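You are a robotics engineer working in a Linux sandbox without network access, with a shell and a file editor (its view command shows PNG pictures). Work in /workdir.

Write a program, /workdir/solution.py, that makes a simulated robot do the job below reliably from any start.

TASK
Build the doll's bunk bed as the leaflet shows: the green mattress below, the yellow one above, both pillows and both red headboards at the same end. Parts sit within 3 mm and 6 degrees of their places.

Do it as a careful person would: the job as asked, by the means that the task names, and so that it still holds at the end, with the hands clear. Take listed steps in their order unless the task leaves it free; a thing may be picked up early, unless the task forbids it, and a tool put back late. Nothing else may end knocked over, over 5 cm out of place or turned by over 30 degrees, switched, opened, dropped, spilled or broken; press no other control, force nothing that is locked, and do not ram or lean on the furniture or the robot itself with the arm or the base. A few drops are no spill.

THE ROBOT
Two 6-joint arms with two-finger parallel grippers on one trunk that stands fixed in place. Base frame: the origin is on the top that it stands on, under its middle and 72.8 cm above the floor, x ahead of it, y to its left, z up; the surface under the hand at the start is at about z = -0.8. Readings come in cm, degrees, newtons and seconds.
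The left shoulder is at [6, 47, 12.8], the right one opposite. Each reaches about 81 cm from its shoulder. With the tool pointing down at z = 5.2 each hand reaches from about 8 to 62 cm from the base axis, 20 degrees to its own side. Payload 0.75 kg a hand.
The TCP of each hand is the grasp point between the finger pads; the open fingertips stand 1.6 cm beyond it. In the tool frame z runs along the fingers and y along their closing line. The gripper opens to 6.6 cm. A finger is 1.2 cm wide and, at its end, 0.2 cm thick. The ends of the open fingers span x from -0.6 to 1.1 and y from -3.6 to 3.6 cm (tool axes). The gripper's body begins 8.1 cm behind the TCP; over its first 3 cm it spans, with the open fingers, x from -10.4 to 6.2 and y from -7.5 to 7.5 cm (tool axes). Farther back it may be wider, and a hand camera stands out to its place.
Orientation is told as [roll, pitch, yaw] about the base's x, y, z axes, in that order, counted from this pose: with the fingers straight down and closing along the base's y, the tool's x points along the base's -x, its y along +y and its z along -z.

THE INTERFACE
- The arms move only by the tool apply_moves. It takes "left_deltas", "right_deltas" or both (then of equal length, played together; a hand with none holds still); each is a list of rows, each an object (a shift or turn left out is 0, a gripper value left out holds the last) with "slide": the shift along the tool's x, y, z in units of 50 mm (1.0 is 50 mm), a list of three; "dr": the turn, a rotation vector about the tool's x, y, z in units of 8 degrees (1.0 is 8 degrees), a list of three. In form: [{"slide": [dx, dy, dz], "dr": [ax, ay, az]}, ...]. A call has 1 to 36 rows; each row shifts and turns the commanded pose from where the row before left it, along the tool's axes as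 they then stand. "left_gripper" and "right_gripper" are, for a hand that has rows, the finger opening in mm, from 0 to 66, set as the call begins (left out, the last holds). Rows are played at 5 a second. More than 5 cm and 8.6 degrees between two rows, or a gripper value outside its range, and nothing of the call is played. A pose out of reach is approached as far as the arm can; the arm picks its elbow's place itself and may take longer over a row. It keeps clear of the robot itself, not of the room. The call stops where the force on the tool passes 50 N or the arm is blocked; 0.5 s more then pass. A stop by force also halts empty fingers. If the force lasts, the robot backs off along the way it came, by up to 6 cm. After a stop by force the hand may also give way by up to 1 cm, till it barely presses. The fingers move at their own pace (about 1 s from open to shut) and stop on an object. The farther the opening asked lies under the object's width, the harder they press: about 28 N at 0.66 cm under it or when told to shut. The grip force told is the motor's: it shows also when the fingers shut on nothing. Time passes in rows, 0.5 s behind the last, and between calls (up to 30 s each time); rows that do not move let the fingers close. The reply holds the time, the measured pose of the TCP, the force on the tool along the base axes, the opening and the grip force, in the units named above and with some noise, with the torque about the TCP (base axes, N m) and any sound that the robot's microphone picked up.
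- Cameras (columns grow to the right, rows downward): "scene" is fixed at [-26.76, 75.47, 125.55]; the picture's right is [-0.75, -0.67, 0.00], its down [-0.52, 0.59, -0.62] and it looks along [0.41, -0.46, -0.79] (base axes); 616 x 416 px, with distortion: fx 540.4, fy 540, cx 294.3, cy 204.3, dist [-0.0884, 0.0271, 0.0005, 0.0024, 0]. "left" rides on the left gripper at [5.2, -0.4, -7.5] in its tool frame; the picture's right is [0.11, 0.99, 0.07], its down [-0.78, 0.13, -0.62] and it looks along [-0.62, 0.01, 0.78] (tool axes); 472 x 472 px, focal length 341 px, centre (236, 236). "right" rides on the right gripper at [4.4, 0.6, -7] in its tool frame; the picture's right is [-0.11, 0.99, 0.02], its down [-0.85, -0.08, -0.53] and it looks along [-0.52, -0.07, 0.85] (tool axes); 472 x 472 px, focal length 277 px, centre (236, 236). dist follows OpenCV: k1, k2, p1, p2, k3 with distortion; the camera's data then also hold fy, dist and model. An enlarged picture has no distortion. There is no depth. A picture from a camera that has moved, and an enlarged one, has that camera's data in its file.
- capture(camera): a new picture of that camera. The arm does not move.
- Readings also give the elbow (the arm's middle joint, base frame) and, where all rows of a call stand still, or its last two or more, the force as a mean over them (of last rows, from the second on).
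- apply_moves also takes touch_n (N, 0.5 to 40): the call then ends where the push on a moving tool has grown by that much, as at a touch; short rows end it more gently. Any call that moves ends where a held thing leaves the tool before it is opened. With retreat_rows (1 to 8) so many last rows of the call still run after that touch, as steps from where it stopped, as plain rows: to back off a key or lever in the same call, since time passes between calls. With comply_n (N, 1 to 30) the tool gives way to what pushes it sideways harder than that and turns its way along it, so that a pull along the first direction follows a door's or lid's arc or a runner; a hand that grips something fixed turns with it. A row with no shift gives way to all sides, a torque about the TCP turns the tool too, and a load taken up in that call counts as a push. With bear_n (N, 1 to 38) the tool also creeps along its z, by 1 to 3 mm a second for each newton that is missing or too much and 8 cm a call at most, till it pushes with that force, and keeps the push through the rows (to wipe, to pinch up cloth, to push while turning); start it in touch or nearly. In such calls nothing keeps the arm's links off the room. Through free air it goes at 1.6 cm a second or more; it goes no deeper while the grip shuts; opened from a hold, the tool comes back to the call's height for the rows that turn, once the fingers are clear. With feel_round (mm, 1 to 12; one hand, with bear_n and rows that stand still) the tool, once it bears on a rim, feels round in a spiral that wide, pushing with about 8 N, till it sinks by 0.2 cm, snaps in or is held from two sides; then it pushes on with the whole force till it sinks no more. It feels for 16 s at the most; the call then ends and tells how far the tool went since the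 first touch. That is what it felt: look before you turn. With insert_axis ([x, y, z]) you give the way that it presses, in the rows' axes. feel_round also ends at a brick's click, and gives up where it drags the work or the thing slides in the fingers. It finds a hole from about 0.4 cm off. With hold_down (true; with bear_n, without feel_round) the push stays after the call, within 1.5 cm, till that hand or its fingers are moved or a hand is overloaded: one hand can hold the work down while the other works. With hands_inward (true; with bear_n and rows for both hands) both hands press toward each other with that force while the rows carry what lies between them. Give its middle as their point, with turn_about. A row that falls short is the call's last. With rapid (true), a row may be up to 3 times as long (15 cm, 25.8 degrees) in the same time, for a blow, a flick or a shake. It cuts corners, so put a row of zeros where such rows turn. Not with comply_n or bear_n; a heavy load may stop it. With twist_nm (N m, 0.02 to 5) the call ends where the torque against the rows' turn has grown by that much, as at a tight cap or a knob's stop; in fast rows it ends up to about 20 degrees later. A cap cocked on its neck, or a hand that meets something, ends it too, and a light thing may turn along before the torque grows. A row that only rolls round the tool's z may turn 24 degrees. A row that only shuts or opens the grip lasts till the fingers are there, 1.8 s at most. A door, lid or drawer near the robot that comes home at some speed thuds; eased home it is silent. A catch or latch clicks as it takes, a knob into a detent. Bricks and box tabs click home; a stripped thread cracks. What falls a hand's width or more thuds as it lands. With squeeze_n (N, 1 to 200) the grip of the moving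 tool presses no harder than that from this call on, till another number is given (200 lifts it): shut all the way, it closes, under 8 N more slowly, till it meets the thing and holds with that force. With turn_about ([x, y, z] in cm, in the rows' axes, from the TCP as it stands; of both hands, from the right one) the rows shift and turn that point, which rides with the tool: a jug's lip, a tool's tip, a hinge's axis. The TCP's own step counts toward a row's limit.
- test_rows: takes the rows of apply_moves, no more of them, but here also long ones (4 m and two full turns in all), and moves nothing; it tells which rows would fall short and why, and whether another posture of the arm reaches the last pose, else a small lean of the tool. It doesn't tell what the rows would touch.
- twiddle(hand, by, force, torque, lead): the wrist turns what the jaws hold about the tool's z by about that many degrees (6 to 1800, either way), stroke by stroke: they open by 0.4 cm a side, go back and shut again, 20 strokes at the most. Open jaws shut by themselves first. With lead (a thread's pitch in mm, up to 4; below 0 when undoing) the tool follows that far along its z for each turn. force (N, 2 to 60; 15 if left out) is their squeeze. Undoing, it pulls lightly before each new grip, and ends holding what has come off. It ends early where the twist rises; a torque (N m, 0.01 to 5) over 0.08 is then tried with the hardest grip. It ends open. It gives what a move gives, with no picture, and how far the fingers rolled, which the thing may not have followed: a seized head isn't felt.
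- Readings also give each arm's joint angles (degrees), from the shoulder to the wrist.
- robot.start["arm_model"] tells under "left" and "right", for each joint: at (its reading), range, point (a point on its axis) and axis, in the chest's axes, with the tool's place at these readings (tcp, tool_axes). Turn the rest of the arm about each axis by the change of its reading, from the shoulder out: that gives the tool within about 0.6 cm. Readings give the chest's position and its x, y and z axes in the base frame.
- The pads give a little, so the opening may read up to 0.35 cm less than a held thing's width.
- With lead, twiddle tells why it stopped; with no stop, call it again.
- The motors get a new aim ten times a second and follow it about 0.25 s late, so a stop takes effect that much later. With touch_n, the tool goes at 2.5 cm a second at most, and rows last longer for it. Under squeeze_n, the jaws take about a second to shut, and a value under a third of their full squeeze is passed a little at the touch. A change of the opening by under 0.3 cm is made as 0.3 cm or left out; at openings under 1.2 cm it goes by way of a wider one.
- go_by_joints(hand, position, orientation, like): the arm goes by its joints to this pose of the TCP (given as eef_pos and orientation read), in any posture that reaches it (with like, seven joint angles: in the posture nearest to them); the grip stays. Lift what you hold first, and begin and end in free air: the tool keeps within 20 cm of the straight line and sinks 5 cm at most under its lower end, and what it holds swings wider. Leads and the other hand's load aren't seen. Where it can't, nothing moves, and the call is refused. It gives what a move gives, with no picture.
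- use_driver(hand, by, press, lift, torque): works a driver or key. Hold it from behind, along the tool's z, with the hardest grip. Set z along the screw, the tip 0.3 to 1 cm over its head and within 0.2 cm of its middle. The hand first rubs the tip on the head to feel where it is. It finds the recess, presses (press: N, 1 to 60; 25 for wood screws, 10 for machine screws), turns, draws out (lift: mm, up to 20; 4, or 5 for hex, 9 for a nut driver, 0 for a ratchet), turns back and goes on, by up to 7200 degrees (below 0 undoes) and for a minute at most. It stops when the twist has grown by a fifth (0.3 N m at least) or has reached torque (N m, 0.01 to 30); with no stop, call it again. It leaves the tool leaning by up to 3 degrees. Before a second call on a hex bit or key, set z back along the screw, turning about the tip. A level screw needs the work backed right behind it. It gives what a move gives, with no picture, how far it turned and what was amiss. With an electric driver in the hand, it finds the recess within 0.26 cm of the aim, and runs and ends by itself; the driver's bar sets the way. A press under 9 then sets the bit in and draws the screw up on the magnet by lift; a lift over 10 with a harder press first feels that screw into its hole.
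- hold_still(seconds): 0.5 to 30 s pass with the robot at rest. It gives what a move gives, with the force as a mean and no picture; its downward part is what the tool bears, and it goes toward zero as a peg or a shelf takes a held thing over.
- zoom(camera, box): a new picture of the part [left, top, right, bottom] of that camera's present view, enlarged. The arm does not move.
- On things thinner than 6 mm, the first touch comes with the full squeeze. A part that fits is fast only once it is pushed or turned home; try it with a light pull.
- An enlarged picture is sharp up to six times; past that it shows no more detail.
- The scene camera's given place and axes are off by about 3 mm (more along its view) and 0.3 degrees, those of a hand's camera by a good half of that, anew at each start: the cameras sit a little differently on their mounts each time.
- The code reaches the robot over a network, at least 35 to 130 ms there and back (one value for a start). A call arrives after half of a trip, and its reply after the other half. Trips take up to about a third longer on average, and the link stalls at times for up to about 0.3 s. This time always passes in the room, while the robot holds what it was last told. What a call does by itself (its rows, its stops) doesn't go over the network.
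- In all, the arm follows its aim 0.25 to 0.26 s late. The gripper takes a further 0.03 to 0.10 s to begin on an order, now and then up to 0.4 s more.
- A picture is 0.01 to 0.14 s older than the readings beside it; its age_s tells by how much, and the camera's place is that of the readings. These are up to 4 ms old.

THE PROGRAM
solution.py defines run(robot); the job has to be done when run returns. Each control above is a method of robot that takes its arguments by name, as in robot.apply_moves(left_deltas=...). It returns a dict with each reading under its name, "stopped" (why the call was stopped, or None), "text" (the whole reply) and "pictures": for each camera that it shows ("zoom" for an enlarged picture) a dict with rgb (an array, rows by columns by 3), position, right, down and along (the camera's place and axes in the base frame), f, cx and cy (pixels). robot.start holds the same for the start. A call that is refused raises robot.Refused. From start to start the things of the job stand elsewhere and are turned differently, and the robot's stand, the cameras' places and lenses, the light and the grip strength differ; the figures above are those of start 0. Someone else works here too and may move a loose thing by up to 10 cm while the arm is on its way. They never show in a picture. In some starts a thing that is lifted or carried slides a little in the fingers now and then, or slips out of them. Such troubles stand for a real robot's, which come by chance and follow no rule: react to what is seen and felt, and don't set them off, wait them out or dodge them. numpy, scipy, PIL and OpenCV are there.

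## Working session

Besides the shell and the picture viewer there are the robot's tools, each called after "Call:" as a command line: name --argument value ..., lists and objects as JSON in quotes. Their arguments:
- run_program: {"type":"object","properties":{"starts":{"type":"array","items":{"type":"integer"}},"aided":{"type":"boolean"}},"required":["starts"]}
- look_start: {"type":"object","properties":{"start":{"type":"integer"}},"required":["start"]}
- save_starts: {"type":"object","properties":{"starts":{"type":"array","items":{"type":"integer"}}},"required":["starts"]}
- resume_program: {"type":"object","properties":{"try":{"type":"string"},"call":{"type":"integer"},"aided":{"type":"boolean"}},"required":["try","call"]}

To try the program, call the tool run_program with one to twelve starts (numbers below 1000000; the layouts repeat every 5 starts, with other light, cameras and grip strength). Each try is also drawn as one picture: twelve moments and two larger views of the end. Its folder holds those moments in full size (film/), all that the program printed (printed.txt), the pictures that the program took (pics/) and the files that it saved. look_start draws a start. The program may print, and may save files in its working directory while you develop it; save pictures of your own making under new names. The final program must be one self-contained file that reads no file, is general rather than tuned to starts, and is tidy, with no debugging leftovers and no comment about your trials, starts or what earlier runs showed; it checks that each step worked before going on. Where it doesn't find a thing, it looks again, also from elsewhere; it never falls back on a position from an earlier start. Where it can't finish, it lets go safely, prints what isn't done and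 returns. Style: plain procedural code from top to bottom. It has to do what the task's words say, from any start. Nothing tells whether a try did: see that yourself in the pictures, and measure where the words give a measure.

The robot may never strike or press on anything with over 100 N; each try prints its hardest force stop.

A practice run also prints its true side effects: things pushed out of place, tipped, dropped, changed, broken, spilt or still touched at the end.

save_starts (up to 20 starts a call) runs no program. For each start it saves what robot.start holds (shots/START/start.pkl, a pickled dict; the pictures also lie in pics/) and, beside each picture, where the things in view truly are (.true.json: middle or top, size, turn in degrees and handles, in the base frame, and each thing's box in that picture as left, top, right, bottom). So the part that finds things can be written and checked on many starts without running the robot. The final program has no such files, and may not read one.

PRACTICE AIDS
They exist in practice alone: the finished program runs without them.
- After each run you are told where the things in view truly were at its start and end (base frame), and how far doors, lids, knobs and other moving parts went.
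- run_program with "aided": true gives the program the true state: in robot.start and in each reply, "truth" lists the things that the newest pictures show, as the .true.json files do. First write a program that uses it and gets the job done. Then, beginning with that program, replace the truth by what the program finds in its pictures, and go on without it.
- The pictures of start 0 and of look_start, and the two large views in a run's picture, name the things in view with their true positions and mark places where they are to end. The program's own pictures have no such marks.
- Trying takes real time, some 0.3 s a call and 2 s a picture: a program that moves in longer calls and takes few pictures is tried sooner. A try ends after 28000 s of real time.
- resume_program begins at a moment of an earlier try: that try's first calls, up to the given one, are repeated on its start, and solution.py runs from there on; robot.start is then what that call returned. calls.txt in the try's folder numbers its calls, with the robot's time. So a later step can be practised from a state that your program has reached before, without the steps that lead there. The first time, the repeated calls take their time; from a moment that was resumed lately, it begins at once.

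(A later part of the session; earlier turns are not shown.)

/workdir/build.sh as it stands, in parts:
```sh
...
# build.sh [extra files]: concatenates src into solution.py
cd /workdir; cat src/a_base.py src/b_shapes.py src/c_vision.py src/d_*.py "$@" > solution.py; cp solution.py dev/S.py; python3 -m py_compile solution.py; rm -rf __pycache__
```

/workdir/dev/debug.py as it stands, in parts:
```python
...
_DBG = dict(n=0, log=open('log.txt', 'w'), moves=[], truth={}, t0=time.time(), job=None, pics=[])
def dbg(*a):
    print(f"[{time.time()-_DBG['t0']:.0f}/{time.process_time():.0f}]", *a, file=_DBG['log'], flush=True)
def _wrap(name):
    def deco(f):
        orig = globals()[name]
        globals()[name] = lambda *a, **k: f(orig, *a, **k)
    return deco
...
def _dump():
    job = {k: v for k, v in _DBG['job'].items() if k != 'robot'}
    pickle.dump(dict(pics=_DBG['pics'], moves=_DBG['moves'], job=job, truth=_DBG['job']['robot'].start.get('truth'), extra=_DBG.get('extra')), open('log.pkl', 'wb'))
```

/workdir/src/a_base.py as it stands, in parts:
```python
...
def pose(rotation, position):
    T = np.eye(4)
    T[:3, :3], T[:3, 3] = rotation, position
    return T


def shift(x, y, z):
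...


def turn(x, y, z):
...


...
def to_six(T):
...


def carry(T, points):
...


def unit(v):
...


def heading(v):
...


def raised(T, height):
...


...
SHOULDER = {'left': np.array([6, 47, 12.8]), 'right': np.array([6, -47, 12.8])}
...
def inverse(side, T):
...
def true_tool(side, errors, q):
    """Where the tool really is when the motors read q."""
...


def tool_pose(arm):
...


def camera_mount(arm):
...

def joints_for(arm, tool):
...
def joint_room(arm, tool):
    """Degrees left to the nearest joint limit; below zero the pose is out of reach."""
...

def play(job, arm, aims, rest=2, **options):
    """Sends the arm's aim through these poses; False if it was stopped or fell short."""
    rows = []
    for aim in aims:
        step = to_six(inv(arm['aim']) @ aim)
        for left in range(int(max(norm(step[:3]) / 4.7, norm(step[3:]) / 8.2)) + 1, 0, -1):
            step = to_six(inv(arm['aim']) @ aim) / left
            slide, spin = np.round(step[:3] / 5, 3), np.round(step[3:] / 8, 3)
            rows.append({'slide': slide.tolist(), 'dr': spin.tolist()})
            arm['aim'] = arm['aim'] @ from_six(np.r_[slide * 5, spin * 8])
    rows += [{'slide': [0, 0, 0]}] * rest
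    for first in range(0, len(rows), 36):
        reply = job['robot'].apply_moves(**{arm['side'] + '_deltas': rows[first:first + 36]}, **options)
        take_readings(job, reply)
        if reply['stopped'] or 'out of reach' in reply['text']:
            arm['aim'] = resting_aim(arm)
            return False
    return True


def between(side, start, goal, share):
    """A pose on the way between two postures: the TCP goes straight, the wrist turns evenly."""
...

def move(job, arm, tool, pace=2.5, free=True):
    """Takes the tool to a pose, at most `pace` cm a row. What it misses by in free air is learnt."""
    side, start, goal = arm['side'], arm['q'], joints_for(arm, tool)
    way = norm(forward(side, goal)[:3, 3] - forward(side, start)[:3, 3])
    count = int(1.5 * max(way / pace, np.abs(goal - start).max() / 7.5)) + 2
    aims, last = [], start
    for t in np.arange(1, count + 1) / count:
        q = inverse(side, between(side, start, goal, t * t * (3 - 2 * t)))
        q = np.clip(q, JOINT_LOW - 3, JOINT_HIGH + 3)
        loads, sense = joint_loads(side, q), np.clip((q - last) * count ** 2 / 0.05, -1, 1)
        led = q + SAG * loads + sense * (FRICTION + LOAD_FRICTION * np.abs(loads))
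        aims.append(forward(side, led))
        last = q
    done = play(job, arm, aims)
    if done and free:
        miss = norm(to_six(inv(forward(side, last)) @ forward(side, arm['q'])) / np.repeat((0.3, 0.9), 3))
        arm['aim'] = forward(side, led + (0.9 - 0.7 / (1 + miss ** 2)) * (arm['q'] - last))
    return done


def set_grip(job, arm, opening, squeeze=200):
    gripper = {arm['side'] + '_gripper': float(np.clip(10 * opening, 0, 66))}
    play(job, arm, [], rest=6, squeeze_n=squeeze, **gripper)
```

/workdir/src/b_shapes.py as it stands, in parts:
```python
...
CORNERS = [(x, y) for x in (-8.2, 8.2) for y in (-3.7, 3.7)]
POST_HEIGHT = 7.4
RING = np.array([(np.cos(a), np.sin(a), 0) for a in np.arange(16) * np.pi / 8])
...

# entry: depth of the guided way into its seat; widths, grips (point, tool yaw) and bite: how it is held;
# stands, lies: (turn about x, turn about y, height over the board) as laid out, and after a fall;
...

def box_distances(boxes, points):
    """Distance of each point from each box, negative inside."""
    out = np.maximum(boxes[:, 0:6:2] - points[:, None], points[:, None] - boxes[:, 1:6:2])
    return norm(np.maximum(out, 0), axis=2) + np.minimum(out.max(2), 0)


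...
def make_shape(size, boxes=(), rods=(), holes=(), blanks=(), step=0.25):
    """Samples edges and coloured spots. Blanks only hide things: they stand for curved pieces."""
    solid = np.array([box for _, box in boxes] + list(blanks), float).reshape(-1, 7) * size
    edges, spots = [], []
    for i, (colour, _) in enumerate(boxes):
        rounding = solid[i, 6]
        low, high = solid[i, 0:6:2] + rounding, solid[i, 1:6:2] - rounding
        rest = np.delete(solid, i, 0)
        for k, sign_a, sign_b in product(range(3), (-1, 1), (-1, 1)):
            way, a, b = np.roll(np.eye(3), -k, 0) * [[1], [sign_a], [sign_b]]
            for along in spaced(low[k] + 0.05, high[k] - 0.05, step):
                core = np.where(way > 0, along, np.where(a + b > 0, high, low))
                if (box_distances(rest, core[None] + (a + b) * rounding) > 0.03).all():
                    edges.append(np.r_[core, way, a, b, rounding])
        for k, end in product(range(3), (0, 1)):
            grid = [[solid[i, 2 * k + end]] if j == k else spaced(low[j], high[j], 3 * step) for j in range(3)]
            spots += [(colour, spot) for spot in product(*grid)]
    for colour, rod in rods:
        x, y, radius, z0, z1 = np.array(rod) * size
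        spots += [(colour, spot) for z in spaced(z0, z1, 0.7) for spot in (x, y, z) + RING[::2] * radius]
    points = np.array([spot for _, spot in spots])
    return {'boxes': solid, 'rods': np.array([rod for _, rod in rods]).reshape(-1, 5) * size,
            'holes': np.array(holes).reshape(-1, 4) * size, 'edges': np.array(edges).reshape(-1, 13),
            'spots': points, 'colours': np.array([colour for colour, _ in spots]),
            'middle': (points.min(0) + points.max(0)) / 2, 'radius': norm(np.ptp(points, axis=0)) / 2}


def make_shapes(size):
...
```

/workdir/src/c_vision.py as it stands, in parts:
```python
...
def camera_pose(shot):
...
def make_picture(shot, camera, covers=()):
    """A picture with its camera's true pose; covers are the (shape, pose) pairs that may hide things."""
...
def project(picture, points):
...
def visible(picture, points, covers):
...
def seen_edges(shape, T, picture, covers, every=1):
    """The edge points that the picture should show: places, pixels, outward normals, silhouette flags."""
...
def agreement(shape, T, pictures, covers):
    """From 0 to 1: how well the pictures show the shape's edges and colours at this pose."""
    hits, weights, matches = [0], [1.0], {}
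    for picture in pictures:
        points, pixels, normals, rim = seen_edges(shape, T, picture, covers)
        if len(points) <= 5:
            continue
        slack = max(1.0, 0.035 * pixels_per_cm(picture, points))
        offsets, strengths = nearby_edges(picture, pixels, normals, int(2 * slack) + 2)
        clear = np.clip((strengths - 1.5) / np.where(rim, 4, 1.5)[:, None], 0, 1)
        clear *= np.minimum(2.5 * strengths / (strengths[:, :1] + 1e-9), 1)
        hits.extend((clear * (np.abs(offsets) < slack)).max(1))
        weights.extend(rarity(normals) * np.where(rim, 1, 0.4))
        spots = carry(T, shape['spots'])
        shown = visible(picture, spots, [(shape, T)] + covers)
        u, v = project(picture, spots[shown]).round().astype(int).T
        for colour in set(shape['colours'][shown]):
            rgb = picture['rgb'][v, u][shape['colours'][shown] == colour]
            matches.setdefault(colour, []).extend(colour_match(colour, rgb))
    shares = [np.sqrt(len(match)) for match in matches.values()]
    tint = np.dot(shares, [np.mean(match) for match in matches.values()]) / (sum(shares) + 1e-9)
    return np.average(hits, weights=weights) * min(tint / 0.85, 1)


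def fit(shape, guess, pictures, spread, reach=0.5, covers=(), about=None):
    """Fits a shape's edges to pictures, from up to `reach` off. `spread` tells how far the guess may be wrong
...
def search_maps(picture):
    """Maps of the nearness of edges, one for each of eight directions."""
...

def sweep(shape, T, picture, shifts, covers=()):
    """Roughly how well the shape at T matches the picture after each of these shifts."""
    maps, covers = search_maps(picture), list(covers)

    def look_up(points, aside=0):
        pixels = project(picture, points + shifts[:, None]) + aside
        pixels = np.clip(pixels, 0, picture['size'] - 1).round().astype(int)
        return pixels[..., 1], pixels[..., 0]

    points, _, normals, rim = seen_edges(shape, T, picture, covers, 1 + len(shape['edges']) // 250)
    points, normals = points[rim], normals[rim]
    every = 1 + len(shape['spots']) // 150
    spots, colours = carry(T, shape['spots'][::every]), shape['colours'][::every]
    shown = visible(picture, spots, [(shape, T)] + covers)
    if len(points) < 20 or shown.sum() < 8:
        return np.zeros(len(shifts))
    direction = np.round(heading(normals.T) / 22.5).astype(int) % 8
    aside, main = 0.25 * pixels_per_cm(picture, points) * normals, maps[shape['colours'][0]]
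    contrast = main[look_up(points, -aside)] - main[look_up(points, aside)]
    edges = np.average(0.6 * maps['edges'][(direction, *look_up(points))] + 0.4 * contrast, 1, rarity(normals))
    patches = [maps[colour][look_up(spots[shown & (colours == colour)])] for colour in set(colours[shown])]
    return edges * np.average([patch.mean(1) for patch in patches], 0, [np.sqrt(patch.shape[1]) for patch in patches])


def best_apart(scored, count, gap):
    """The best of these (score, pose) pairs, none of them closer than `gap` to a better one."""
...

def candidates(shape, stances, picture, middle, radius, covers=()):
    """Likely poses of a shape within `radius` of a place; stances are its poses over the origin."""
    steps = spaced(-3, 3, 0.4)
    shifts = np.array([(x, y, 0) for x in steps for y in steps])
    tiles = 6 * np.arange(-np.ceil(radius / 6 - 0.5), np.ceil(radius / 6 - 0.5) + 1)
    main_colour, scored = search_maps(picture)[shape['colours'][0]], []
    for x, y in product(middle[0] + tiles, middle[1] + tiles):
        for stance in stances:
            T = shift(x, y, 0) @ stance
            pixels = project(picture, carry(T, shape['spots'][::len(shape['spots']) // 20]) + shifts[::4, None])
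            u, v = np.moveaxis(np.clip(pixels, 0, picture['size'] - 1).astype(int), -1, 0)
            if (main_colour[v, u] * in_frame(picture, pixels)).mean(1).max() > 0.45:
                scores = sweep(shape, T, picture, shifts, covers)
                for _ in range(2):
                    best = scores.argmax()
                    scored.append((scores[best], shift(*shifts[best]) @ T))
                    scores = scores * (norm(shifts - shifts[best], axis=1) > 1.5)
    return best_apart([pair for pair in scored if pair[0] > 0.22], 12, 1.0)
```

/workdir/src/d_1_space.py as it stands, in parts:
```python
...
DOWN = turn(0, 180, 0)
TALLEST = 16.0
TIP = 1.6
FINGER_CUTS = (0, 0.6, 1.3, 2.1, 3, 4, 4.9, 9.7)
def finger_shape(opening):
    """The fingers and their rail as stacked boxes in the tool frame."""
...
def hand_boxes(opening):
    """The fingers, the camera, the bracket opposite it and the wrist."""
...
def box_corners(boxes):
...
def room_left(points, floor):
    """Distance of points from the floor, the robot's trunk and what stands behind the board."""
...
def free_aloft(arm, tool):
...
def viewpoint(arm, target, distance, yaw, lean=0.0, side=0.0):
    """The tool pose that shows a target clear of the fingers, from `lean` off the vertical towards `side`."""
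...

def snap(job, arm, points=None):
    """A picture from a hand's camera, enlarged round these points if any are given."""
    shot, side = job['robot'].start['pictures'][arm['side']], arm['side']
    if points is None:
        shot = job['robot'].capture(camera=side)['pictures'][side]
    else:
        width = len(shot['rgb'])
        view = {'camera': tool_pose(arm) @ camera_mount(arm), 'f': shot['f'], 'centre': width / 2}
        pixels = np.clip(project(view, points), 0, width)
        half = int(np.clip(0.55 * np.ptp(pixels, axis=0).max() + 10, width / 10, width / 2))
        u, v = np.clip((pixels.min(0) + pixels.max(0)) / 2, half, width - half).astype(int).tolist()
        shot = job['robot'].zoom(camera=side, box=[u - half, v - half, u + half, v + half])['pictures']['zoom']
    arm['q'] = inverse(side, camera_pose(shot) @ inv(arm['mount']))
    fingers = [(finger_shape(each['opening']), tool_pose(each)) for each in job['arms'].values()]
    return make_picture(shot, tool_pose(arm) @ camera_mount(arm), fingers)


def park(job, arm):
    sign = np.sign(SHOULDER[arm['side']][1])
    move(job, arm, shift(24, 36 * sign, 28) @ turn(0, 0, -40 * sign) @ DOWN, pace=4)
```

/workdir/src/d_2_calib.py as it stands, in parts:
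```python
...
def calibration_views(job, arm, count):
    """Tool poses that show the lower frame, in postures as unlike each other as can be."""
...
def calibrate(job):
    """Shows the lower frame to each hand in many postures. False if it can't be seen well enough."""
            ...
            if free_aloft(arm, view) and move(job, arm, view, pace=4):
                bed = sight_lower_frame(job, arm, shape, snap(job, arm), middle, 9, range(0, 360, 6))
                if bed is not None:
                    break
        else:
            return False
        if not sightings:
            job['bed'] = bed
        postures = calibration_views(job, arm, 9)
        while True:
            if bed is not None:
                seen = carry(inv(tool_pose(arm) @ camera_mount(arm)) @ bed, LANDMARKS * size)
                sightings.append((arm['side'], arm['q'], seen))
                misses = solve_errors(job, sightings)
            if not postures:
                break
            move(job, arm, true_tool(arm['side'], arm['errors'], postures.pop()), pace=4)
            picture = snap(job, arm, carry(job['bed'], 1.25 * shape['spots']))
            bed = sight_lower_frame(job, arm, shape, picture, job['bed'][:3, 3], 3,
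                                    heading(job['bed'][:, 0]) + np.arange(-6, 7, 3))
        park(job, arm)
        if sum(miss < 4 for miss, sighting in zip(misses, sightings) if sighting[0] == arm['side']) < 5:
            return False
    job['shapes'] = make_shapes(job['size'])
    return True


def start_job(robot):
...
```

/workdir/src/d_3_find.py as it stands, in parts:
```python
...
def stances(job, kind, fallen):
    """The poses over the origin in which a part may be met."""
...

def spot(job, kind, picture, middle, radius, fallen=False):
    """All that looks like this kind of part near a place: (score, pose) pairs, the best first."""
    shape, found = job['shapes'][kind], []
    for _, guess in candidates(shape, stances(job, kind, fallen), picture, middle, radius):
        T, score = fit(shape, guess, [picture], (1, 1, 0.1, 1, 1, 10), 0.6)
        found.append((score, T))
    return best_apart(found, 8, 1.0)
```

View /workdir/pics/m.png

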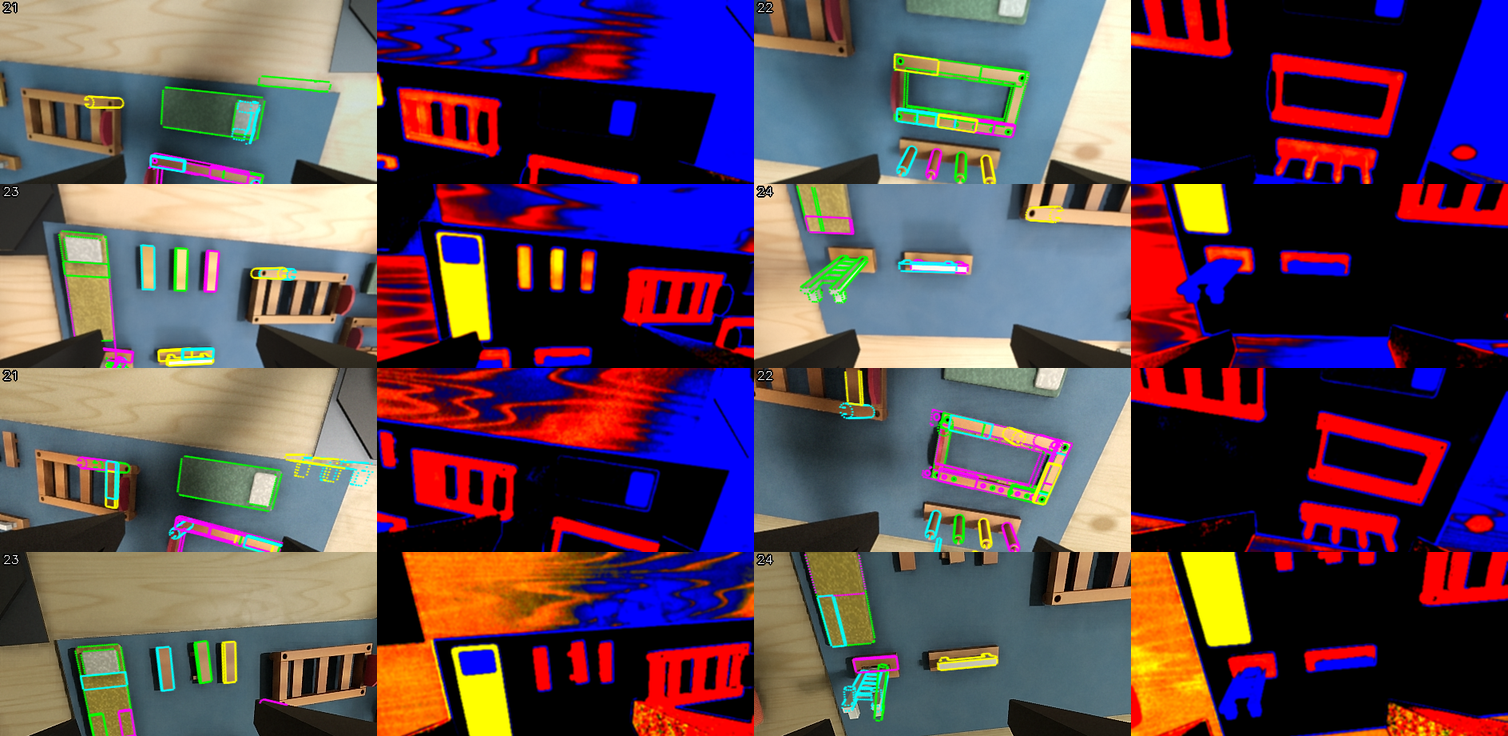

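```bash
cd /workdir/src; python3 - <<'E'
s=open('b_shapes.py').read()
a=s.index("# entry: depth");b=s.index("def box_distances")
s=s[:a]+'''# entry: depth of the guided way into its seat. grips (point, tool yaw), width, bite: how it is held.
# stands, lies: (turn about x, turn about y, height over the board) as laid out, and after a fall.
# holder: how deep it stands in one. same: turns about z that leave it the same.
MATTRESS = {'entry': 0.8, 'grips': [((0.2, 0, 1.45), 180), ((0.2, 0, 1.45), 0)], 'width': 5.7, 'bite': 0.4,
            'stands': [(0, 0, 0)], 'lies': [], 'holder': 0, 'same': [0]}
KINDS = {
    'lower frame': {'stands': [(0, 0, 3.2)], 'lies': [], 'holder': 0, 'same': [0]},
    'green mattress': MATTRESS,
    'yellow mattress': MATTRESS,
    'upper frame': {'entry': 1.1, 'grips': [((0, y, -0.65), yaw) for y in (3.7, -3.7) for yaw in (180, 0)],
                    'width': 1.4, 'bite': 0.65, 'stands': [(0, 0, 2)], 'lies': [], 'holder': 0, 'same': [0]},
    'ladder': {'entry': 1.2, 'grips': [((0, 0, 1.5), -90), ((0, 0, 1.5), 90)], 'width': 3.7, 'bite': 0.7,
               'stands': [(2.5, 0, 12.45), (-2.5, 0, 12.45)], 'lies': [(-90, 0, 0.3), (84, 0, 1.5)],
               'holder': 2.3, 'same': [0]},
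    'guard rail': {'entry': 1.2, 'grips': [((0, 0, 2.15), 0)], 'width': 1.0, 'bite': 0.65,
                   'stands': [(0, 0, 1.6)], 'lies': [(90, 0, 0.5), (-90, 0, 0.5)], 'holder': 1.6, 'same': [0, 180]},
    'post': {'entry': 1.1, 'grips': [((0, 0, 2.3), 0)], 'width': 1.4, 'bite': 1.2,
             'stands': [(0, 0, 5.2)], 'lies': [(0, 90, 0.7)], 'holder': 1.5, 'same': range(0, 360, 20)},
    'slat': {'entry': 1.6, 'grips': [((0, 0, 0.05), 90)], 'width': 1.8, 'bite': 0.3,
             'stands': [(0, 0, 1.1), (0, 0, 0.4)], 'lies': [(0, 90, 0.9)], 'holder': 0, 'same': [0, 180]}}

# The leaflet's steps: the part, the frame that takes it, and its place in that frame.
STEPS = ([('green mattress', 'lower frame', (0, 0, -0.8))]
         + [('post', 'lower frame', (x, y, POST_HEIGHT / 2)) for x, y in CORNERS]
         + [('upper frame', 'lower frame', (0, 0, POST_HEIGHT + 2))]
         + [('slat', 'upper frame', (x, 0, -1.2)) for x in (5, 0, -5)]
         + [('yellow mattress', 'upper frame', (0, 0, -0.8)), ('guard rail', 'upper frame', (2.6, 3.7, 0)),
            ('ladder', 'upper frame', (-4.5, 4.78, 0))])


'''+s[b:]
open('b_shapes.py','w').write(s)
s=open('a_base.py').read()
s=s.replace("def move(job, arm, tool, pace=2.5, free=True):","def move(job, arm, tool, pace=2.5, free=True, opening=None):").replace("done = play(job, arm, aims)","done = play(job, arm, aims, 2, opening)")
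s=s.replace("def play(job, arm, aims, rest=2, **options):","def play(job, arm, aims, rest, opening=None):")
s=s.replace("""    for first in range(0, len(rows), 36):""","""    grip = {} if opening is None else {arm['side'] + '_gripper': float(np.clip(10 * opening, 0, 66))}
    for first in range(0, len(rows), 36):""").replace("**options)","**grip)")
a=s.index("def set_grip")
s=s[:a]+'''def set_grip(job, arm, opening):
    play(job, arm, [], 5, opening)


'''
open('a_base.py','w').write(s)
s=open('d_1_space.py').read()
a=s.index("def snap(");b=s.index("def park")
s=s[:a]+'''def snap(job, arm, points=()):
    """A picture from a hand's camera, enlarged round those of these points that it can see."""
    side, first = arm['side'], job['robot'].start['pictures'][arm['side']]
    width, points = len(first['rgb']), np.reshape(points, (-1, 3))
    fingers = [(finger_shape(each['opening']), tool_pose(each)) for each in job['arms'].values()]
    view = {'camera': tool_pose(arm) @ camera_mount(arm), 'f': first['f'], 'centre': width / 2, 'size': width,
            'covers': fingers}
    pixels = project(view, points[visible(view, points, [])])
    if len(pixels) < 2:
        shot = job['robot'].capture(camera=side)['pictures'][side]
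    else:
        half = int(np.clip(0.53 * np.ptp(pixels, axis=0).max() + 12, width / 10, width / 2))
        u, v = np.clip((pixels.min(0) + pixels.max(0)) / 2, half, width - half).astype(int).tolist()
        shot = job['robot'].zoom(camera=side, box=[u - half, v - half, u + half, v + half])['pictures']['zoom']
    arm['q'] = inverse(side, camera_pose(shot) @ inv(arm['mount']))
    return make_picture(shot, tool_pose(arm) @ camera_mount(arm), fingers)


def other_arm(job, arm):
    return job['arms']['left' if arm['side'] == 'right' else 'right']


def spots_of(job, thing):
    return carry(thing['pose'], job['shapes'][thing['kind']]['spots'])


def obstacles(job, but=None):
    return np.vstack([spots_of(job, thing) for thing in job['things'] if thing is not but])


def gap(points, boxes, T):
    """The least distance of these points from boxes at pose T, 3 cm at most."""
    points = carry(inv(T), points)
    near = ((points > boxes[:, 0:6:2].min(0) - 3) & (points < boxes[:, 1:6:2].max(0) + 3)).all(1)
    return box_distances(boxes, points[near]).min(initial=3)


def within_reach(arm, tool):
    """The pose drawn in towards the shoulder as far as the arm needs."""
    inward = unit((SHOULDER[arm['side']] - tool[:3, 3]) * (1, 1, 0))
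    for distance in np.arange(0, 12, 0.5):
        if joint_room(arm, shift(*distance * inward) @ tool) > 1:
            return shift(*distance * inward) @ tool
    return tool


def travel(job, arm, goal, held=None):
    """Takes the tool, and the part that it holds, to a pose by the lowest way that is clear."""
    side, start, other = arm['side'], tool_pose(arm), other_arm(job, arm)
    points = np.vstack([obstacles(job, held), carry(tool_pose(other), box_corners(hand_boxes(other['opening'])))])
    bodies = [(hand_boxes(arm['opening']), np.eye(4))]
    if held:
        bodies.append((job['shapes'][held['kind']]['bounds'], inv(held['grip'])))

    def clearance(tool):
        return min(min(gap(points, boxes, tool @ T),
                       room_left(carry(tool @ T, box_corners(boxes)), job['board'] + HOLDERS)) for boxes, T in bodies)

    def shortfall(stops):
        """By how much the way comes closer to anything than its ends make necessary."""
        worst = 0
        for a, b in zip(stops, stops[1:]):
            qa, qb = joints_for(arm, a), joints_for(arm, b)
            count = int(max(norm(b[:3, 3] - a[:3, 3]) / 1.5, np.abs(qb - qa).max() / 8)) + 1
            for share in np.arange(1, count + 1) / count:
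                tool = true_tool(side, arm['errors'], inverse(side, between(side, qa, qb, share)))
                wanted = min([1.2] + [room - 0.15 + 0.2 * norm(tool[:2, 3] - end[:2, 3]) for end, room in ends])
                worst = max(worst, wanted - clearance(tool), -0.3 * (joint_room(arm, tool) + 2))
                if worst > best[0]:
                    return worst
        return worst

    ends, best = [(end, clearance(end)) for end in (start, goal)], (np.inf, [goal])
    halfway = between(side, arm['q'], joints_for(arm, goal), 0.5)
    for extra, corner in product((0, 1.5, 3, 5, 7, 10, 13, 16), (None, (start, goal), (goal, start))):
        height = max(start[2, 3], goal[2, 3]) + extra
        stops = [within_reach(arm, raised(end, height - end[2, 3])) for end in (start, goal)]
        if corner:
            stops.insert(1, within_reach(arm, pose(halfway[:3, :3], (corner[0][0, 3], corner[1][1, 3], height))))
        short = shortfall([start] + stops + [goal])
        if short < best[0]:
            best = (short, [stop for stop in stops if min(norm((stop - end)[:3, 3]) for end, _ in ends) > 0.3] + [goal])
        if short <= 0:
            break
    return all(move(job, arm, stop, pace=2.5 if held else 4) for stop in best[1])


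def watch_pose(job, arm):
    """Where an arm waits on its own side while it watches the bed."""
    target = job['bed'][:3, 3] + (0, 0, 5)
    side = heading(SHOULDER[arm['side']] - target)
    return viewpoint(arm, target, 38, side + 180, 55, side)


'''+s[b:]
s=s.replace("TALLEST = 16.0\n","TALLEST, HOLDERS = 16.0, 1.8\n")
open('d_1_space.py','w').write(s)
s=open('b_shapes.py').read()
s=s.replace("""'middle': (points.min(0) + points.max(0)) / 2, 'radius': norm(np.ptp(points, axis=0)) / 2}""","""'middle': (points.min(0) + points.max(0)) / 2,
            'bounds': np.vstack([solid] + [size * np.array([x - r, x + r, y - r, y + r, z0, z1, 0])
                                           for _, (x, y, r, z0, z1) in rods])}""")
open('b_shapes.py','w').write(s)
s=open('d_2_calib.py').read()
s=s.replace("postures = calibration_views(job, arm, 9)","postures = [joints_for(arm, watch_pose(job, arm))] + calibration_views(job, arm, 8)")
s=s.replace("    job['shapes'] = make_shapes(job['size'])\n","""    job['shapes'], job['board'] = make_shapes(job['size']), job['bed'][2, 3] - 3.2 * job['size']
    job['things'] = [{'kind': 'lower frame', 'pose': job['bed'], 'seated': True}]
""").replace("        park(job, arm)\n","")
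open('d_2_calib.py','w').write(s)
s=open('d_3_find.py').read()
a=s.index("def spot(")
s=s[:a]+'''def covers_for(job, thing):
    """What may hide a thing: the other things near it, and its holder if it stands on the board."""
    covers = [(job['shapes'][other['kind']], other['pose']) for other in job['things']
              if other is not thing and norm((other['pose'] - thing['pose'])[:2, 3]) < 20]
    depth = KINDS[thing['kind']]['holder'] * job['size']
    if depth and abs(thing['pose'][2, 2]) > 0.9:
        covers.append(({'boxes': np.array([(-99, 99, -99, 99, -1, depth, 0)]), 'rods': ()}, shift(0, 0, job['board'])))
    return covers


def unexplained(job, thing, picture):
    """Whether most of a supposed thing is in view, and not just a piece of a known one."""
    spots, eye = spots_of(job, thing), picture['camera'][:3, 3]
    known = [(job['shapes'][other['kind']], other['pose']) for other in job['things']
             if job['shapes'][thing['kind']]['colours'][0] in job['shapes'][other['kind']]['colours']
             or not other['seated']]
    return visible(picture, spots + 12 * unit(spots - eye), known).mean() > 0.65


def best_fit(shape, guesses, pictures, *settings):
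    return max((fit(shape, guess, pictures, *settings) for guess in guesses), key=lambda pair: pair[1])


def spot(job, arm, kind, picture, middle, radius, wanted, fallen=False):
    """Adds up to so many things of a kind that the picture shows near a place and a closer look confirms."""
    shape, rough = job['shapes'][kind], []
    for _, guess in candidates(shape, stances(job, kind, fallen), picture, middle, radius,
                               lambda T: unexplained(job, {'kind': kind, 'pose': T}, picture)):
        covers = covers_for(job, {'kind': kind, 'pose': guess})
        rough.append(fit(shape, guess, [picture], (1, 1, 0.1, 1, 1, 10), 0.6, covers)[::-1])
    for score, guess in best_apart(rough, wanted + 2, 1.0):
        thing = {'kind': kind, 'pose': guess, 'seated': False}
        if wanted and score > 0.45 and unexplained(job, thing, picture):
            guesses = [shift(*step) @ guess for step in [(0, 0, 0), *0.3 * RING[::4]]]
            thing['pose'], score = best_fit(shape, guesses, [snap(job, arm, spots_of(job, thing))],
                                            (1, 1, 0.2, 3, 3, 10), 0.4, covers_for(job, thing))
            if score > 0.7:
                job['things'].append(thing)
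                wanted -= 1


def missing(job, kind):
    return sum(step[0] == kind for step in STEPS) - sum(thing['kind'] == kind for thing in job['things'])


def survey(job, places, fallen=False):
    """Looks at these places, given from the bed, till no part is missing."""
    for x, y, yaw in places:
        if all(missing(job, kind) <= 0 for kind in KINDS):
            return
        middle = np.array([job['bed'][0, 3] + x, job['bed'][1, 3] + y, job['board'] + 2])
        arm = job['arms']['left' if y > 0 else 'right']
        views = [viewpoint(arm, middle, distance, yaw, lean, side) for distance in (36, 32)
                 for lean, side in ((12, 180), (12, np.sign(y) * 90), (22, np.sign(y) * 120), (12, 0))]
        views = [view for view in views if free_aloft(arm, view)]
        if views and stand_by(job, other_arm(job, arm)) and travel(job, arm, views[0]):
            picture = snap(job, arm)
            for kind in KINDS:
                if missing(job, kind) > 0:
                    spot(job, arm, kind, picture, middle, 15, missing(job, kind), fallen)


def stand_by(job, arm):
    goal = watch_pose(job, arm)
    return norm((tool_pose(arm) - goal)[:3, 3]) < 2 or travel(job, arm, goal)


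'''
open('d_3_find.py','w').write(s)
s=open('c_vision.py').read()
s=s.replace("def candidates(shape, stances, picture, middle, radius, covers=()):","def candidates(shape, stances, picture, middle, radius, allowed=lambda T: True):")
s=s.replace("scores = sweep(shape, T, picture, shifts, covers)","scores = sweep(shape, T, picture, shifts)").replace("def sweep(shape, T, picture, shifts, covers=()):","def sweep(shape, T, picture, shifts):")
s=s.replace("maps, covers = search_maps(picture), list(covers)","maps = search_maps(picture)").replace("seen_edges(shape, T, picture, covers, 1 +","seen_edges(shape, T, picture, [], 1 +").replace("""    shown = visible(picture, spots, [(shape, T)] + covers)
    if len(points) < 20""","""    shown = visible(picture, spots, [(shape, T)])
    if len(points) < 20""").replace("[pair for pair in scored if pair[0] > 0.22]","[(score, T) for score, T in scored if score > 0.22 and allowed(T)]")
open('c_vision.py','w').write(s)
E
cat > d_4_work.py <<'E'
# ---------------------------------------------------------------- picking up

APPROACH = 3.5


def frame_of(job, kind):
    return next(thing for thing in job['things'] if thing['kind'] == kind)


def seat_of(job, step):
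    return frame_of(job, step[1])['pose'] @ shift(*np.multiply(step[2], job['size']))


def width_of(job, thing):
    return KINDS[thing['kind']]['width'] * job['size']


def awkwardness(job, arm, tool, opening, points):
    """How near a tool pose is to the arm's limits and to other things; infinite if it won't do."""
    joints = min(joint_room(arm, tool), joint_room(arm, raised(tool, APPROACH)))
    if joints < 1:
        return np.inf
    boxes = hand_boxes(opening)
    tips, rest = boxes[boxes[:, 5] > -2], boxes[boxes[:, 5] <= -2]
    at_tips = min(gap(points, tips, tool), room_left(carry(tool, box_corners(tips)), job['board'] - 0.3))
    at_rest = min(gap(points, rest, tool), room_left(carry(tool, box_corners(rest)), job['board']))
    if at_tips < -0.3 or at_rest < 0:
        return np.inf
    return max(0, 1 - joints / 12) + 2 * max(0, 0.5 - at_tips) + max(0, 1.5 - at_rest)


def plan_grip(job, thing, seat):
    """The easiest way to hold a thing both where it is and in its seat:
    (cost, arm, its turn as it lies, tool pose in the part, its turn in the seat)."""
    kind, points, plans = KINDS[thing['kind']], obstacles(job, thing), []
    turns, width = [turn(0, 0, yaw) for yaw in kind['same']], width_of(job, thing)
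    for arm, (point, yaw), lean in product(job['arms'].values(), kind['grips'], range(-65, 66, 5)):
        grip = (shift(*np.multiply(point, job['size'])) @ turn(0, 0, yaw) @ DOWN @ turn(0, lean, 0)
                @ shift(0, 0, kind['bite'] - TIP))
        cost = abs(lean + 5) / 25 + max(0, lean - 5, -25 - lean) / 10
        ends = []
        for T, opening in ((thing['pose'], min(width + 1.6, 6.6)), (seat, width + 0.5)):
            costs = [awkwardness(job, arm, T @ same @ grip, opening, points) for same in turns]
            ends.append([(c, same, joints_for(arm, T @ same @ grip)) for c, same in zip(costs, turns) if c < np.inf])
            if not ends[0]:
                break
        else:
            plans += [(cost + a[0] + b[0] + (abs(a[2][5] - b[2][5]) + abs(a[2][3]) + abs(b[2][3]) + abs(b[2][5]) / 4) / 200,
                       arm, a[1], grip, b[1]) for a, b in product(*ends)]
    return min(plans, key=lambda plan: plan[0], default=None)


def look_closely(job, arm, thing, reach):
    """Updates a loose thing's pose from the hand's camera; False if it isn't there."""
    T, score = fit(job['shapes'][thing['kind']], thing['pose'], [snap(job, arm, spots_of(job, thing))],
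                   (reach, reach, 0.15, 1.5, 1.5, 5), reach, covers_for(job, thing))
    if score > 0.6:
        thing['pose'] = T
    return score > 0.6


def holds(job, arm, thing):
    return -0.5 < arm['opening'] - width_of(job, thing) < 0.3


def let_go(job, arm, extra):
    set_grip(job, arm, arm['opening'] + extra)
    move(job, arm, within_reach(arm, tool_pose(arm) @ shift(0, 0, -APPROACH)), pace=1.2, free=False)
    set_grip(job, arm, 6.6)


def pick_up(job, arm, thing, grip):
    """True once the thing hangs in the fingers. A thing that is no longer there is forgotten."""
    if not travel(job, arm, thing['pose'] @ grip @ shift(0, 0, -APPROACH)):
        return False
    there = look_closely(job, arm, thing, 0.6)
    if there:
        move(job, arm, thing['pose'] @ grip @ shift(0, 0, -2), opening=width_of(job, thing) + 1.6)
        for _ in range(3):
            move(job, arm, thing['pose'] @ grip, pace=0.8)
            if norm((tool_pose(arm) - thing['pose'] @ grip)[:3, 3]) < 0.17:
                break
        set_grip(job, arm, 0)
    else:
        job['things'] = [other for other in job['things'] if other is not thing]
    if not (there and holds(job, arm, thing)):
        let_go(job, arm, 1.6)
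        return False
    thing['grip'] = inv(thing['pose']) @ tool_pose(arm)
    up = thing['pose'][:3, 2] if thing['pose'][2, 2] > 0.99 else np.array([0, 0, 1])
    move(job, arm, shift(*APPROACH * up) @ tool_pose(arm), pace=0.8)
    return True


# ---------------------------------------------------------------- seating


def follow_bed(job, arm, base):
    """Looks whether the frame is still where it was, and takes over a small shift."""
    T, score = fit(job['shapes'][base['kind']], base['pose'], [snap(job, arm, spots_of(job, base))],
                   (0.5, 0.5, 0.02, 0.05, 0.05, 3), 0.5, covers_for(job, base))
    if score > 0.6:
        change = T @ inv(base['pose'])
        for thing in job['things']:
            if thing is base or thing['seated'] and thing.get('base') is base:
                thing['pose'] = change @ thing['pose']
    return score > 0.6


def measure(job, arm, thing, seat):
    """Finds a part's pose over its frame with both cameras, each set right by the frame in its own picture."""
    shape, base = job['shapes'][thing['kind']], thing['base']
    around = spots_of(job, base)
    around = around[box_distances(shape['bounds'], carry(inv(seat), around)).min(1) < 3]
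    pictures = [snap(job, each, np.vstack([spots_of(job, thing), carry(seat, shape['spots']), around]))
                for each in (arm, other_arm(job, arm))]
    for picture in pictures:
        T, score = fit(job['shapes'][base['kind']], base['pose'], [picture], (0.15, 0.15, 0.05, 0.1, 0.1, 0.3), 0.3,
                       covers_for(job, base), seat)
        if score > 0.55:
            change = base['pose'] @ inv(T)
            picture['camera'] = change @ picture['camera']
            picture['covers'] = [(fingers, change @ tool) for fingers, tool in picture['covers']]
    T, score = fit(shape, thing['pose'], pictures, (0.3, 0.15, 0.3, 1.5, 4, 1.5), 0.5, covers_for(job, thing),
                   thing['pose'] @ thing['grip'])
    if score > 0.6:
        thing['pose'] = T
    return score > 0.6


def measure_grip(job, arm, thing, seat):
    thing['pose'] = tool_pose(arm) @ inv(thing['grip'])
    if not (holds(job, arm, thing) and measure(job, arm, thing, seat)):
        return False
    thing['grip'] = inv(thing['pose']) @ tool_pose(arm)
    return True


def off_seat(thing, seat):
    """How far a part is from its seat: sideways, upwards, and its turn."""
    six = to_six(inv(seat) @ thing['pose'])
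    return norm(six[:2]), six[2], norm(six[3:5] if thing['kind'] == 'post' else six[3:])


def seat_part(job, arm, thing, step, same):
    """Carries the held part to its seat, lowers it in and lets go; True if it then sits there."""
    entry = KINDS[thing['kind']]['entry'] * job['size']
    follow_bed(job, other_arm(job, arm), thing['base'])
    seat = seat_of(job, step) @ same
    travel(job, arm, raised(seat, entry + 1.5) @ thing['grip'], thing)
    for _ in range(6):
        if not measure_grip(job, arm, thing, seat):
            break
        move(job, arm, raised(seat, entry + 0.4) @ thing['grip'], pace=0.6)
        if not measure_grip(job, arm, thing, seat):
            break
        move(job, arm, raised(seat, -0.2) @ thing['grip'], pace=0.35, free=False)
        if not measure_grip(job, arm, thing, seat) or off_seat(thing, seat)[1] < 0.15:
            break
        move(job, arm, raised(seat, entry + 1.0) @ thing['grip'], pace=0.6)
    let_go(job, arm, 0.8)
    if not measure(job, arm, thing, seat):
        return False
    aside, above, turned = off_seat(thing, seat)
    return aside < 0.27 and abs(above) < 0.2 and turned < 4


def run(robot):
    job = start_job(robot)
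    for arm in job['arms'].values():
        park(job, arm)
    if not calibrate(job):
        print('Not done: the lower frame was not found.')
        return
    places = [(-4, -22, 0), (10, -22, 0), (-4, 22, 0), (10, 22, 0)]
    places += [(x, y * sign, -35 * sign) for sign in (1, -1) for x in (10, -4) for y in (30, 12)]
    for step in STEPS:
        for attempt in range(3):
            survey(job, places)
            loose = [thing for thing in job['things'] if thing['kind'] == step[0] and not thing['seated']]
            plans = [(plan_grip(job, thing, seat_of(job, step)), thing) for thing in loose]
            plans = [(plan, thing) for plan, thing in plans if plan]
            if not plans:
                continue
            (_, arm, lying, grip, same), thing = min(plans, key=lambda pair: pair[0][0] - 9 * ('base' in pair[1]))
            thing['pose'], thing['base'] = thing['pose'] @ lying, frame_of(job, step[1])
            stand_by(job, other_arm(job, arm))
            if pick_up(job, arm, thing, grip) and seat_part(job, arm, thing, step, same):
                thing['seated'] = True
                break
        else:
            print('Not done:', step[0])
            break
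    for arm in job['arms'].values():
        stand_by(job, arm)
E
cd ../dev; cat >> debug.py <<'E'
def _last(n): return ' '.join(f"#{p['id']}:" + ','.join('%.2f' % f['score'] for f in p['fits'][-5:]) for p in _DBG['pics'][n:])
@_wrap('spot')
def _(orig, job, arm, kind, *a, **k):
    n = _DBG['n']; m = len(job['things']); r = orig(job, arm, kind, *a, **k)
    if _DBG['n'] > n: dbg('spot', kind, _last(n), '->', *[to_six(t['pose']).round(1) for t in job['things'][m:]])
    return r
@_wrap('plan_grip')
def _(orig, job, thing, *a, **k):
    r = orig(job, thing, *a, **k)
    dbg('plan', thing['kind'], r and (round(float(r[0]), 2), r[1]['side'], 'lean', round(float(np.degrees(np.arcsin(r[3][2, 0]))))), r and joints_for(r[1], thing['pose'] @ r[2] @ r[3]).round()); return r
@_wrap('look_closely')
def _(orig, job, arm, thing, *a, **k):
    n = _DBG['n']; T = thing['pose']; r = orig(job, arm, thing, *a, **k); dbg('  look', r, _last(n), to_six(inv(T) @ thing['pose'])); return r
@_wrap('follow_bed')
def _(orig, job, arm, thing, *a, **k):
    n = _DBG['n']; T = thing['pose']; r = orig(job, arm, thing, *a, **k); dbg('  bed', r, _last(n), to_six(inv(T) @ thing['pose'])); return r
@_wrap('measure')
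def _(orig, job, arm, thing, seat, *a, **k):
    n = _DBG['n']; T = thing['pose']; r = orig(job, arm, thing, seat, *a, **k)
    dbg('  meas', r, _last(n), 'd', to_six(inv(T) @ thing['pose']), 'off', to_six(inv(seat) @ thing['pose']), 'reg', *[(inv(seat) @ p['fits'][0]['T'] @ inv(p['fits'][0]['guess']) @ seat)[:3, 3] for p in _DBG['pics'][n:n + 2]]); return r
@_wrap('set_grip')
def _(orig, job, arm, o):
    r = orig(job, arm, o); dbg('    grip', round(o, 2), arm['opening'], _DBG['reply'][arm['side'] + '_grasp_force']); return r
@_wrap('pick_up')
def _(orig, job, arm, thing, *a, **k):
    r = orig(job, arm, thing, *a, **k); dbg('PICK', thing['kind'], r, arm['opening']); return r
@_wrap('seat_part')
def _(orig, job, arm, thing, *a, **k):
    r = orig(job, arm, thing, *a, **k); dbg('SEAT', thing['kind'], r); return r
@_wrap('run')
def _(orig, robot):
    try: return orig(robot)
    finally: _dump()
E
cd ..; ./build.sh dev/debug.py
```

```text
(no output)
```

Call:
run_program --starts '[1,2]' --aided true

```text
start 1: the program ran to its end; ended at 223 s after 99 calls; force stops 0; side effects: none; picture: runs/011_start1/film.png
truly, at the start (base frame, cm): bed post middle [42.7, 25.9, 5.2], turned -1.0 degrees; bed post middle [42.4, 22.1, 5.2], turned 104.0 degrees; bed post middle [42.1, 18.2, 5.2], turned -67.0 degrees; bed post middle [41.8, 14.4, 5.2], turned -43.0 degrees; upper bunk frame middle [33.8, 21.0, 2.5], turned 84.0 degrees; bed slat middle [19.5, -16.7, 1.3], turned -95.0 degrees; bed slat middle [19.1, -21.5, 1.3], turned 85.0 degrees; bed slat middle [18.7, -26.3, 1.3], turned 85.0 degrees; green mattress middle [22.1, 21.8, 1.5], turned -95.0 degrees; yellow mattress middle [21.5, -34.8, 1.5], turned -5.0 degrees; guard rail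 middle [32.7, -21.2, 2.5], turned 85.0 degrees; bunk ladder middle [32.7, -33.3, 7.4], turned -95.0 degrees; lower bunk frame middle [24.1, -1.1, 3.1], turned -95.0 degrees; blue work board middle [31.4, -1.7, 0.8], turned -95.0 degrees; leaflet middle [61.0, 34.6, 12.6], turned -95.0 degrees
truly, at the end (base frame, cm): bed post middle [42.7, 25.9, 5.2], turned -1.0 degrees; bed post middle [42.4, 22.1, 5.2], turned 104.0 degrees; bed post middle [42.1, 18.2, 5.2], turned -67.0 degrees; bed post middle [41.8, 14.4, 5.2], turned -43.0 degrees; upper bunk frame middle [33.8, 21.0, 2.5], turned 84.0 degrees; bed slat middle [19.5, -16.7, 1.3], turned -95.0 degrees; bed slat middle [19.1, -21.5, 1.3], turned 85.0 degrees; bed slat middle [18.7, -26.3, 1.3], turned 85.0 degrees; green mattress middle [22.1, 23.1, 1.5], turned -94.0 degrees; yellow mattress middle [21.5, -34.8, 1.5], turned -5.0 degrees; guard rail middle [32.7, -21.2, 2.5], turned 85.0 degrees; bunk ladder middle [32.7, -33.3, 7.4], turned -95.0 degrees; lower bunk frame middle [24.1, -1.1, 3.1], turned -95.0 degrees; blue work board middle [31.4, -1.7, 0.8], turned -95.0 degrees
Not done: green mattress

start 2: the program ran to its end; ended at 228 s after 100 calls; force stops 0; side effects: none; picture: runs/011_start2/film.png
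truly, at the start (base frame, cm): bed post middle [41.7, 30.2, 5.5], turned -162.0 degrees; bed post middle [41.7, 26.3, 5.5], turned 8.0 degrees; bed post middle [41.7, 22.4, 5.5], turned 38.0 degrees; bed post middle [41.7, 18.5, 5.5], turned -100.0 degrees; upper bunk frame middle [33.2, 25.0, 2.8], turned 82.0 degrees; bed slat middle [21.5, -14.9, 1.5], turned 90.0 degrees; bed slat middle [21.5, -19.8, 1.5], turned 139.0 degrees; bed slat middle [21.5, -24.7, 1.5], turned -90.0 degrees; green mattress middle [21.1, 24.4, 1.7], turned -90.0 degrees; yellow mattress middle [24.9, -33.0, 1.7], turned 0.0 degrees; guard rail middle [35.3, -18.3, 2.8], turned 91.0 degrees; bunk ladder middle [36.1, -30.6, 7.7], turned -90.0 degrees; lower bunk frame middle [25.0, 1.3, 3.4], turned -90.0 degrees; blue work board middle [32.3, 1.3, 1.0], turned -90.0 degrees; leaflet middle [59.1, 39.8, 12.8], turned -90.0 degrees
truly, at the end (base frame, cm): bed post middle [41.7, 30.2, 5.5], turned -162.0 degrees; bed post middle [41.7, 26.3, 5.5], turned 8.0 degrees; bed post middle [41.7, 22.4, 5.5], turned 38.0 degrees; bed post middle [41.7, 18.5, 5.5], turned -100.0 degrees; upper bunk frame middle [33.2, 25.0, 2.8], turned 82.0 degrees; bed slat middle [21.5, -14.9, 1.5], turned 90.0 degrees; bed slat middle [21.5, -19.8, 1.5], turned 139.0 degrees; bed slat middle [21.5, -24.7, 1.5], turned -90.0 degrees; green mattress middle [21.1, 25.7, 1.7], turned -89.0 degrees; yellow mattress middle [24.9, -33.0, 1.7], turned 0.0 degrees; guard rail middle [35.3, -18.3, 2.8], turned 91.0 degrees; bunk ladder middle [36.1, -30.6, 7.7], turned -90.0 degrees; lower bunk frame middle [25.0, 1.3, 3.4], turned -90.0 degrees; blue work board middle [32.3, 1.3, 1.0], turned -90.0 degrees
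Not done: green mattress
```

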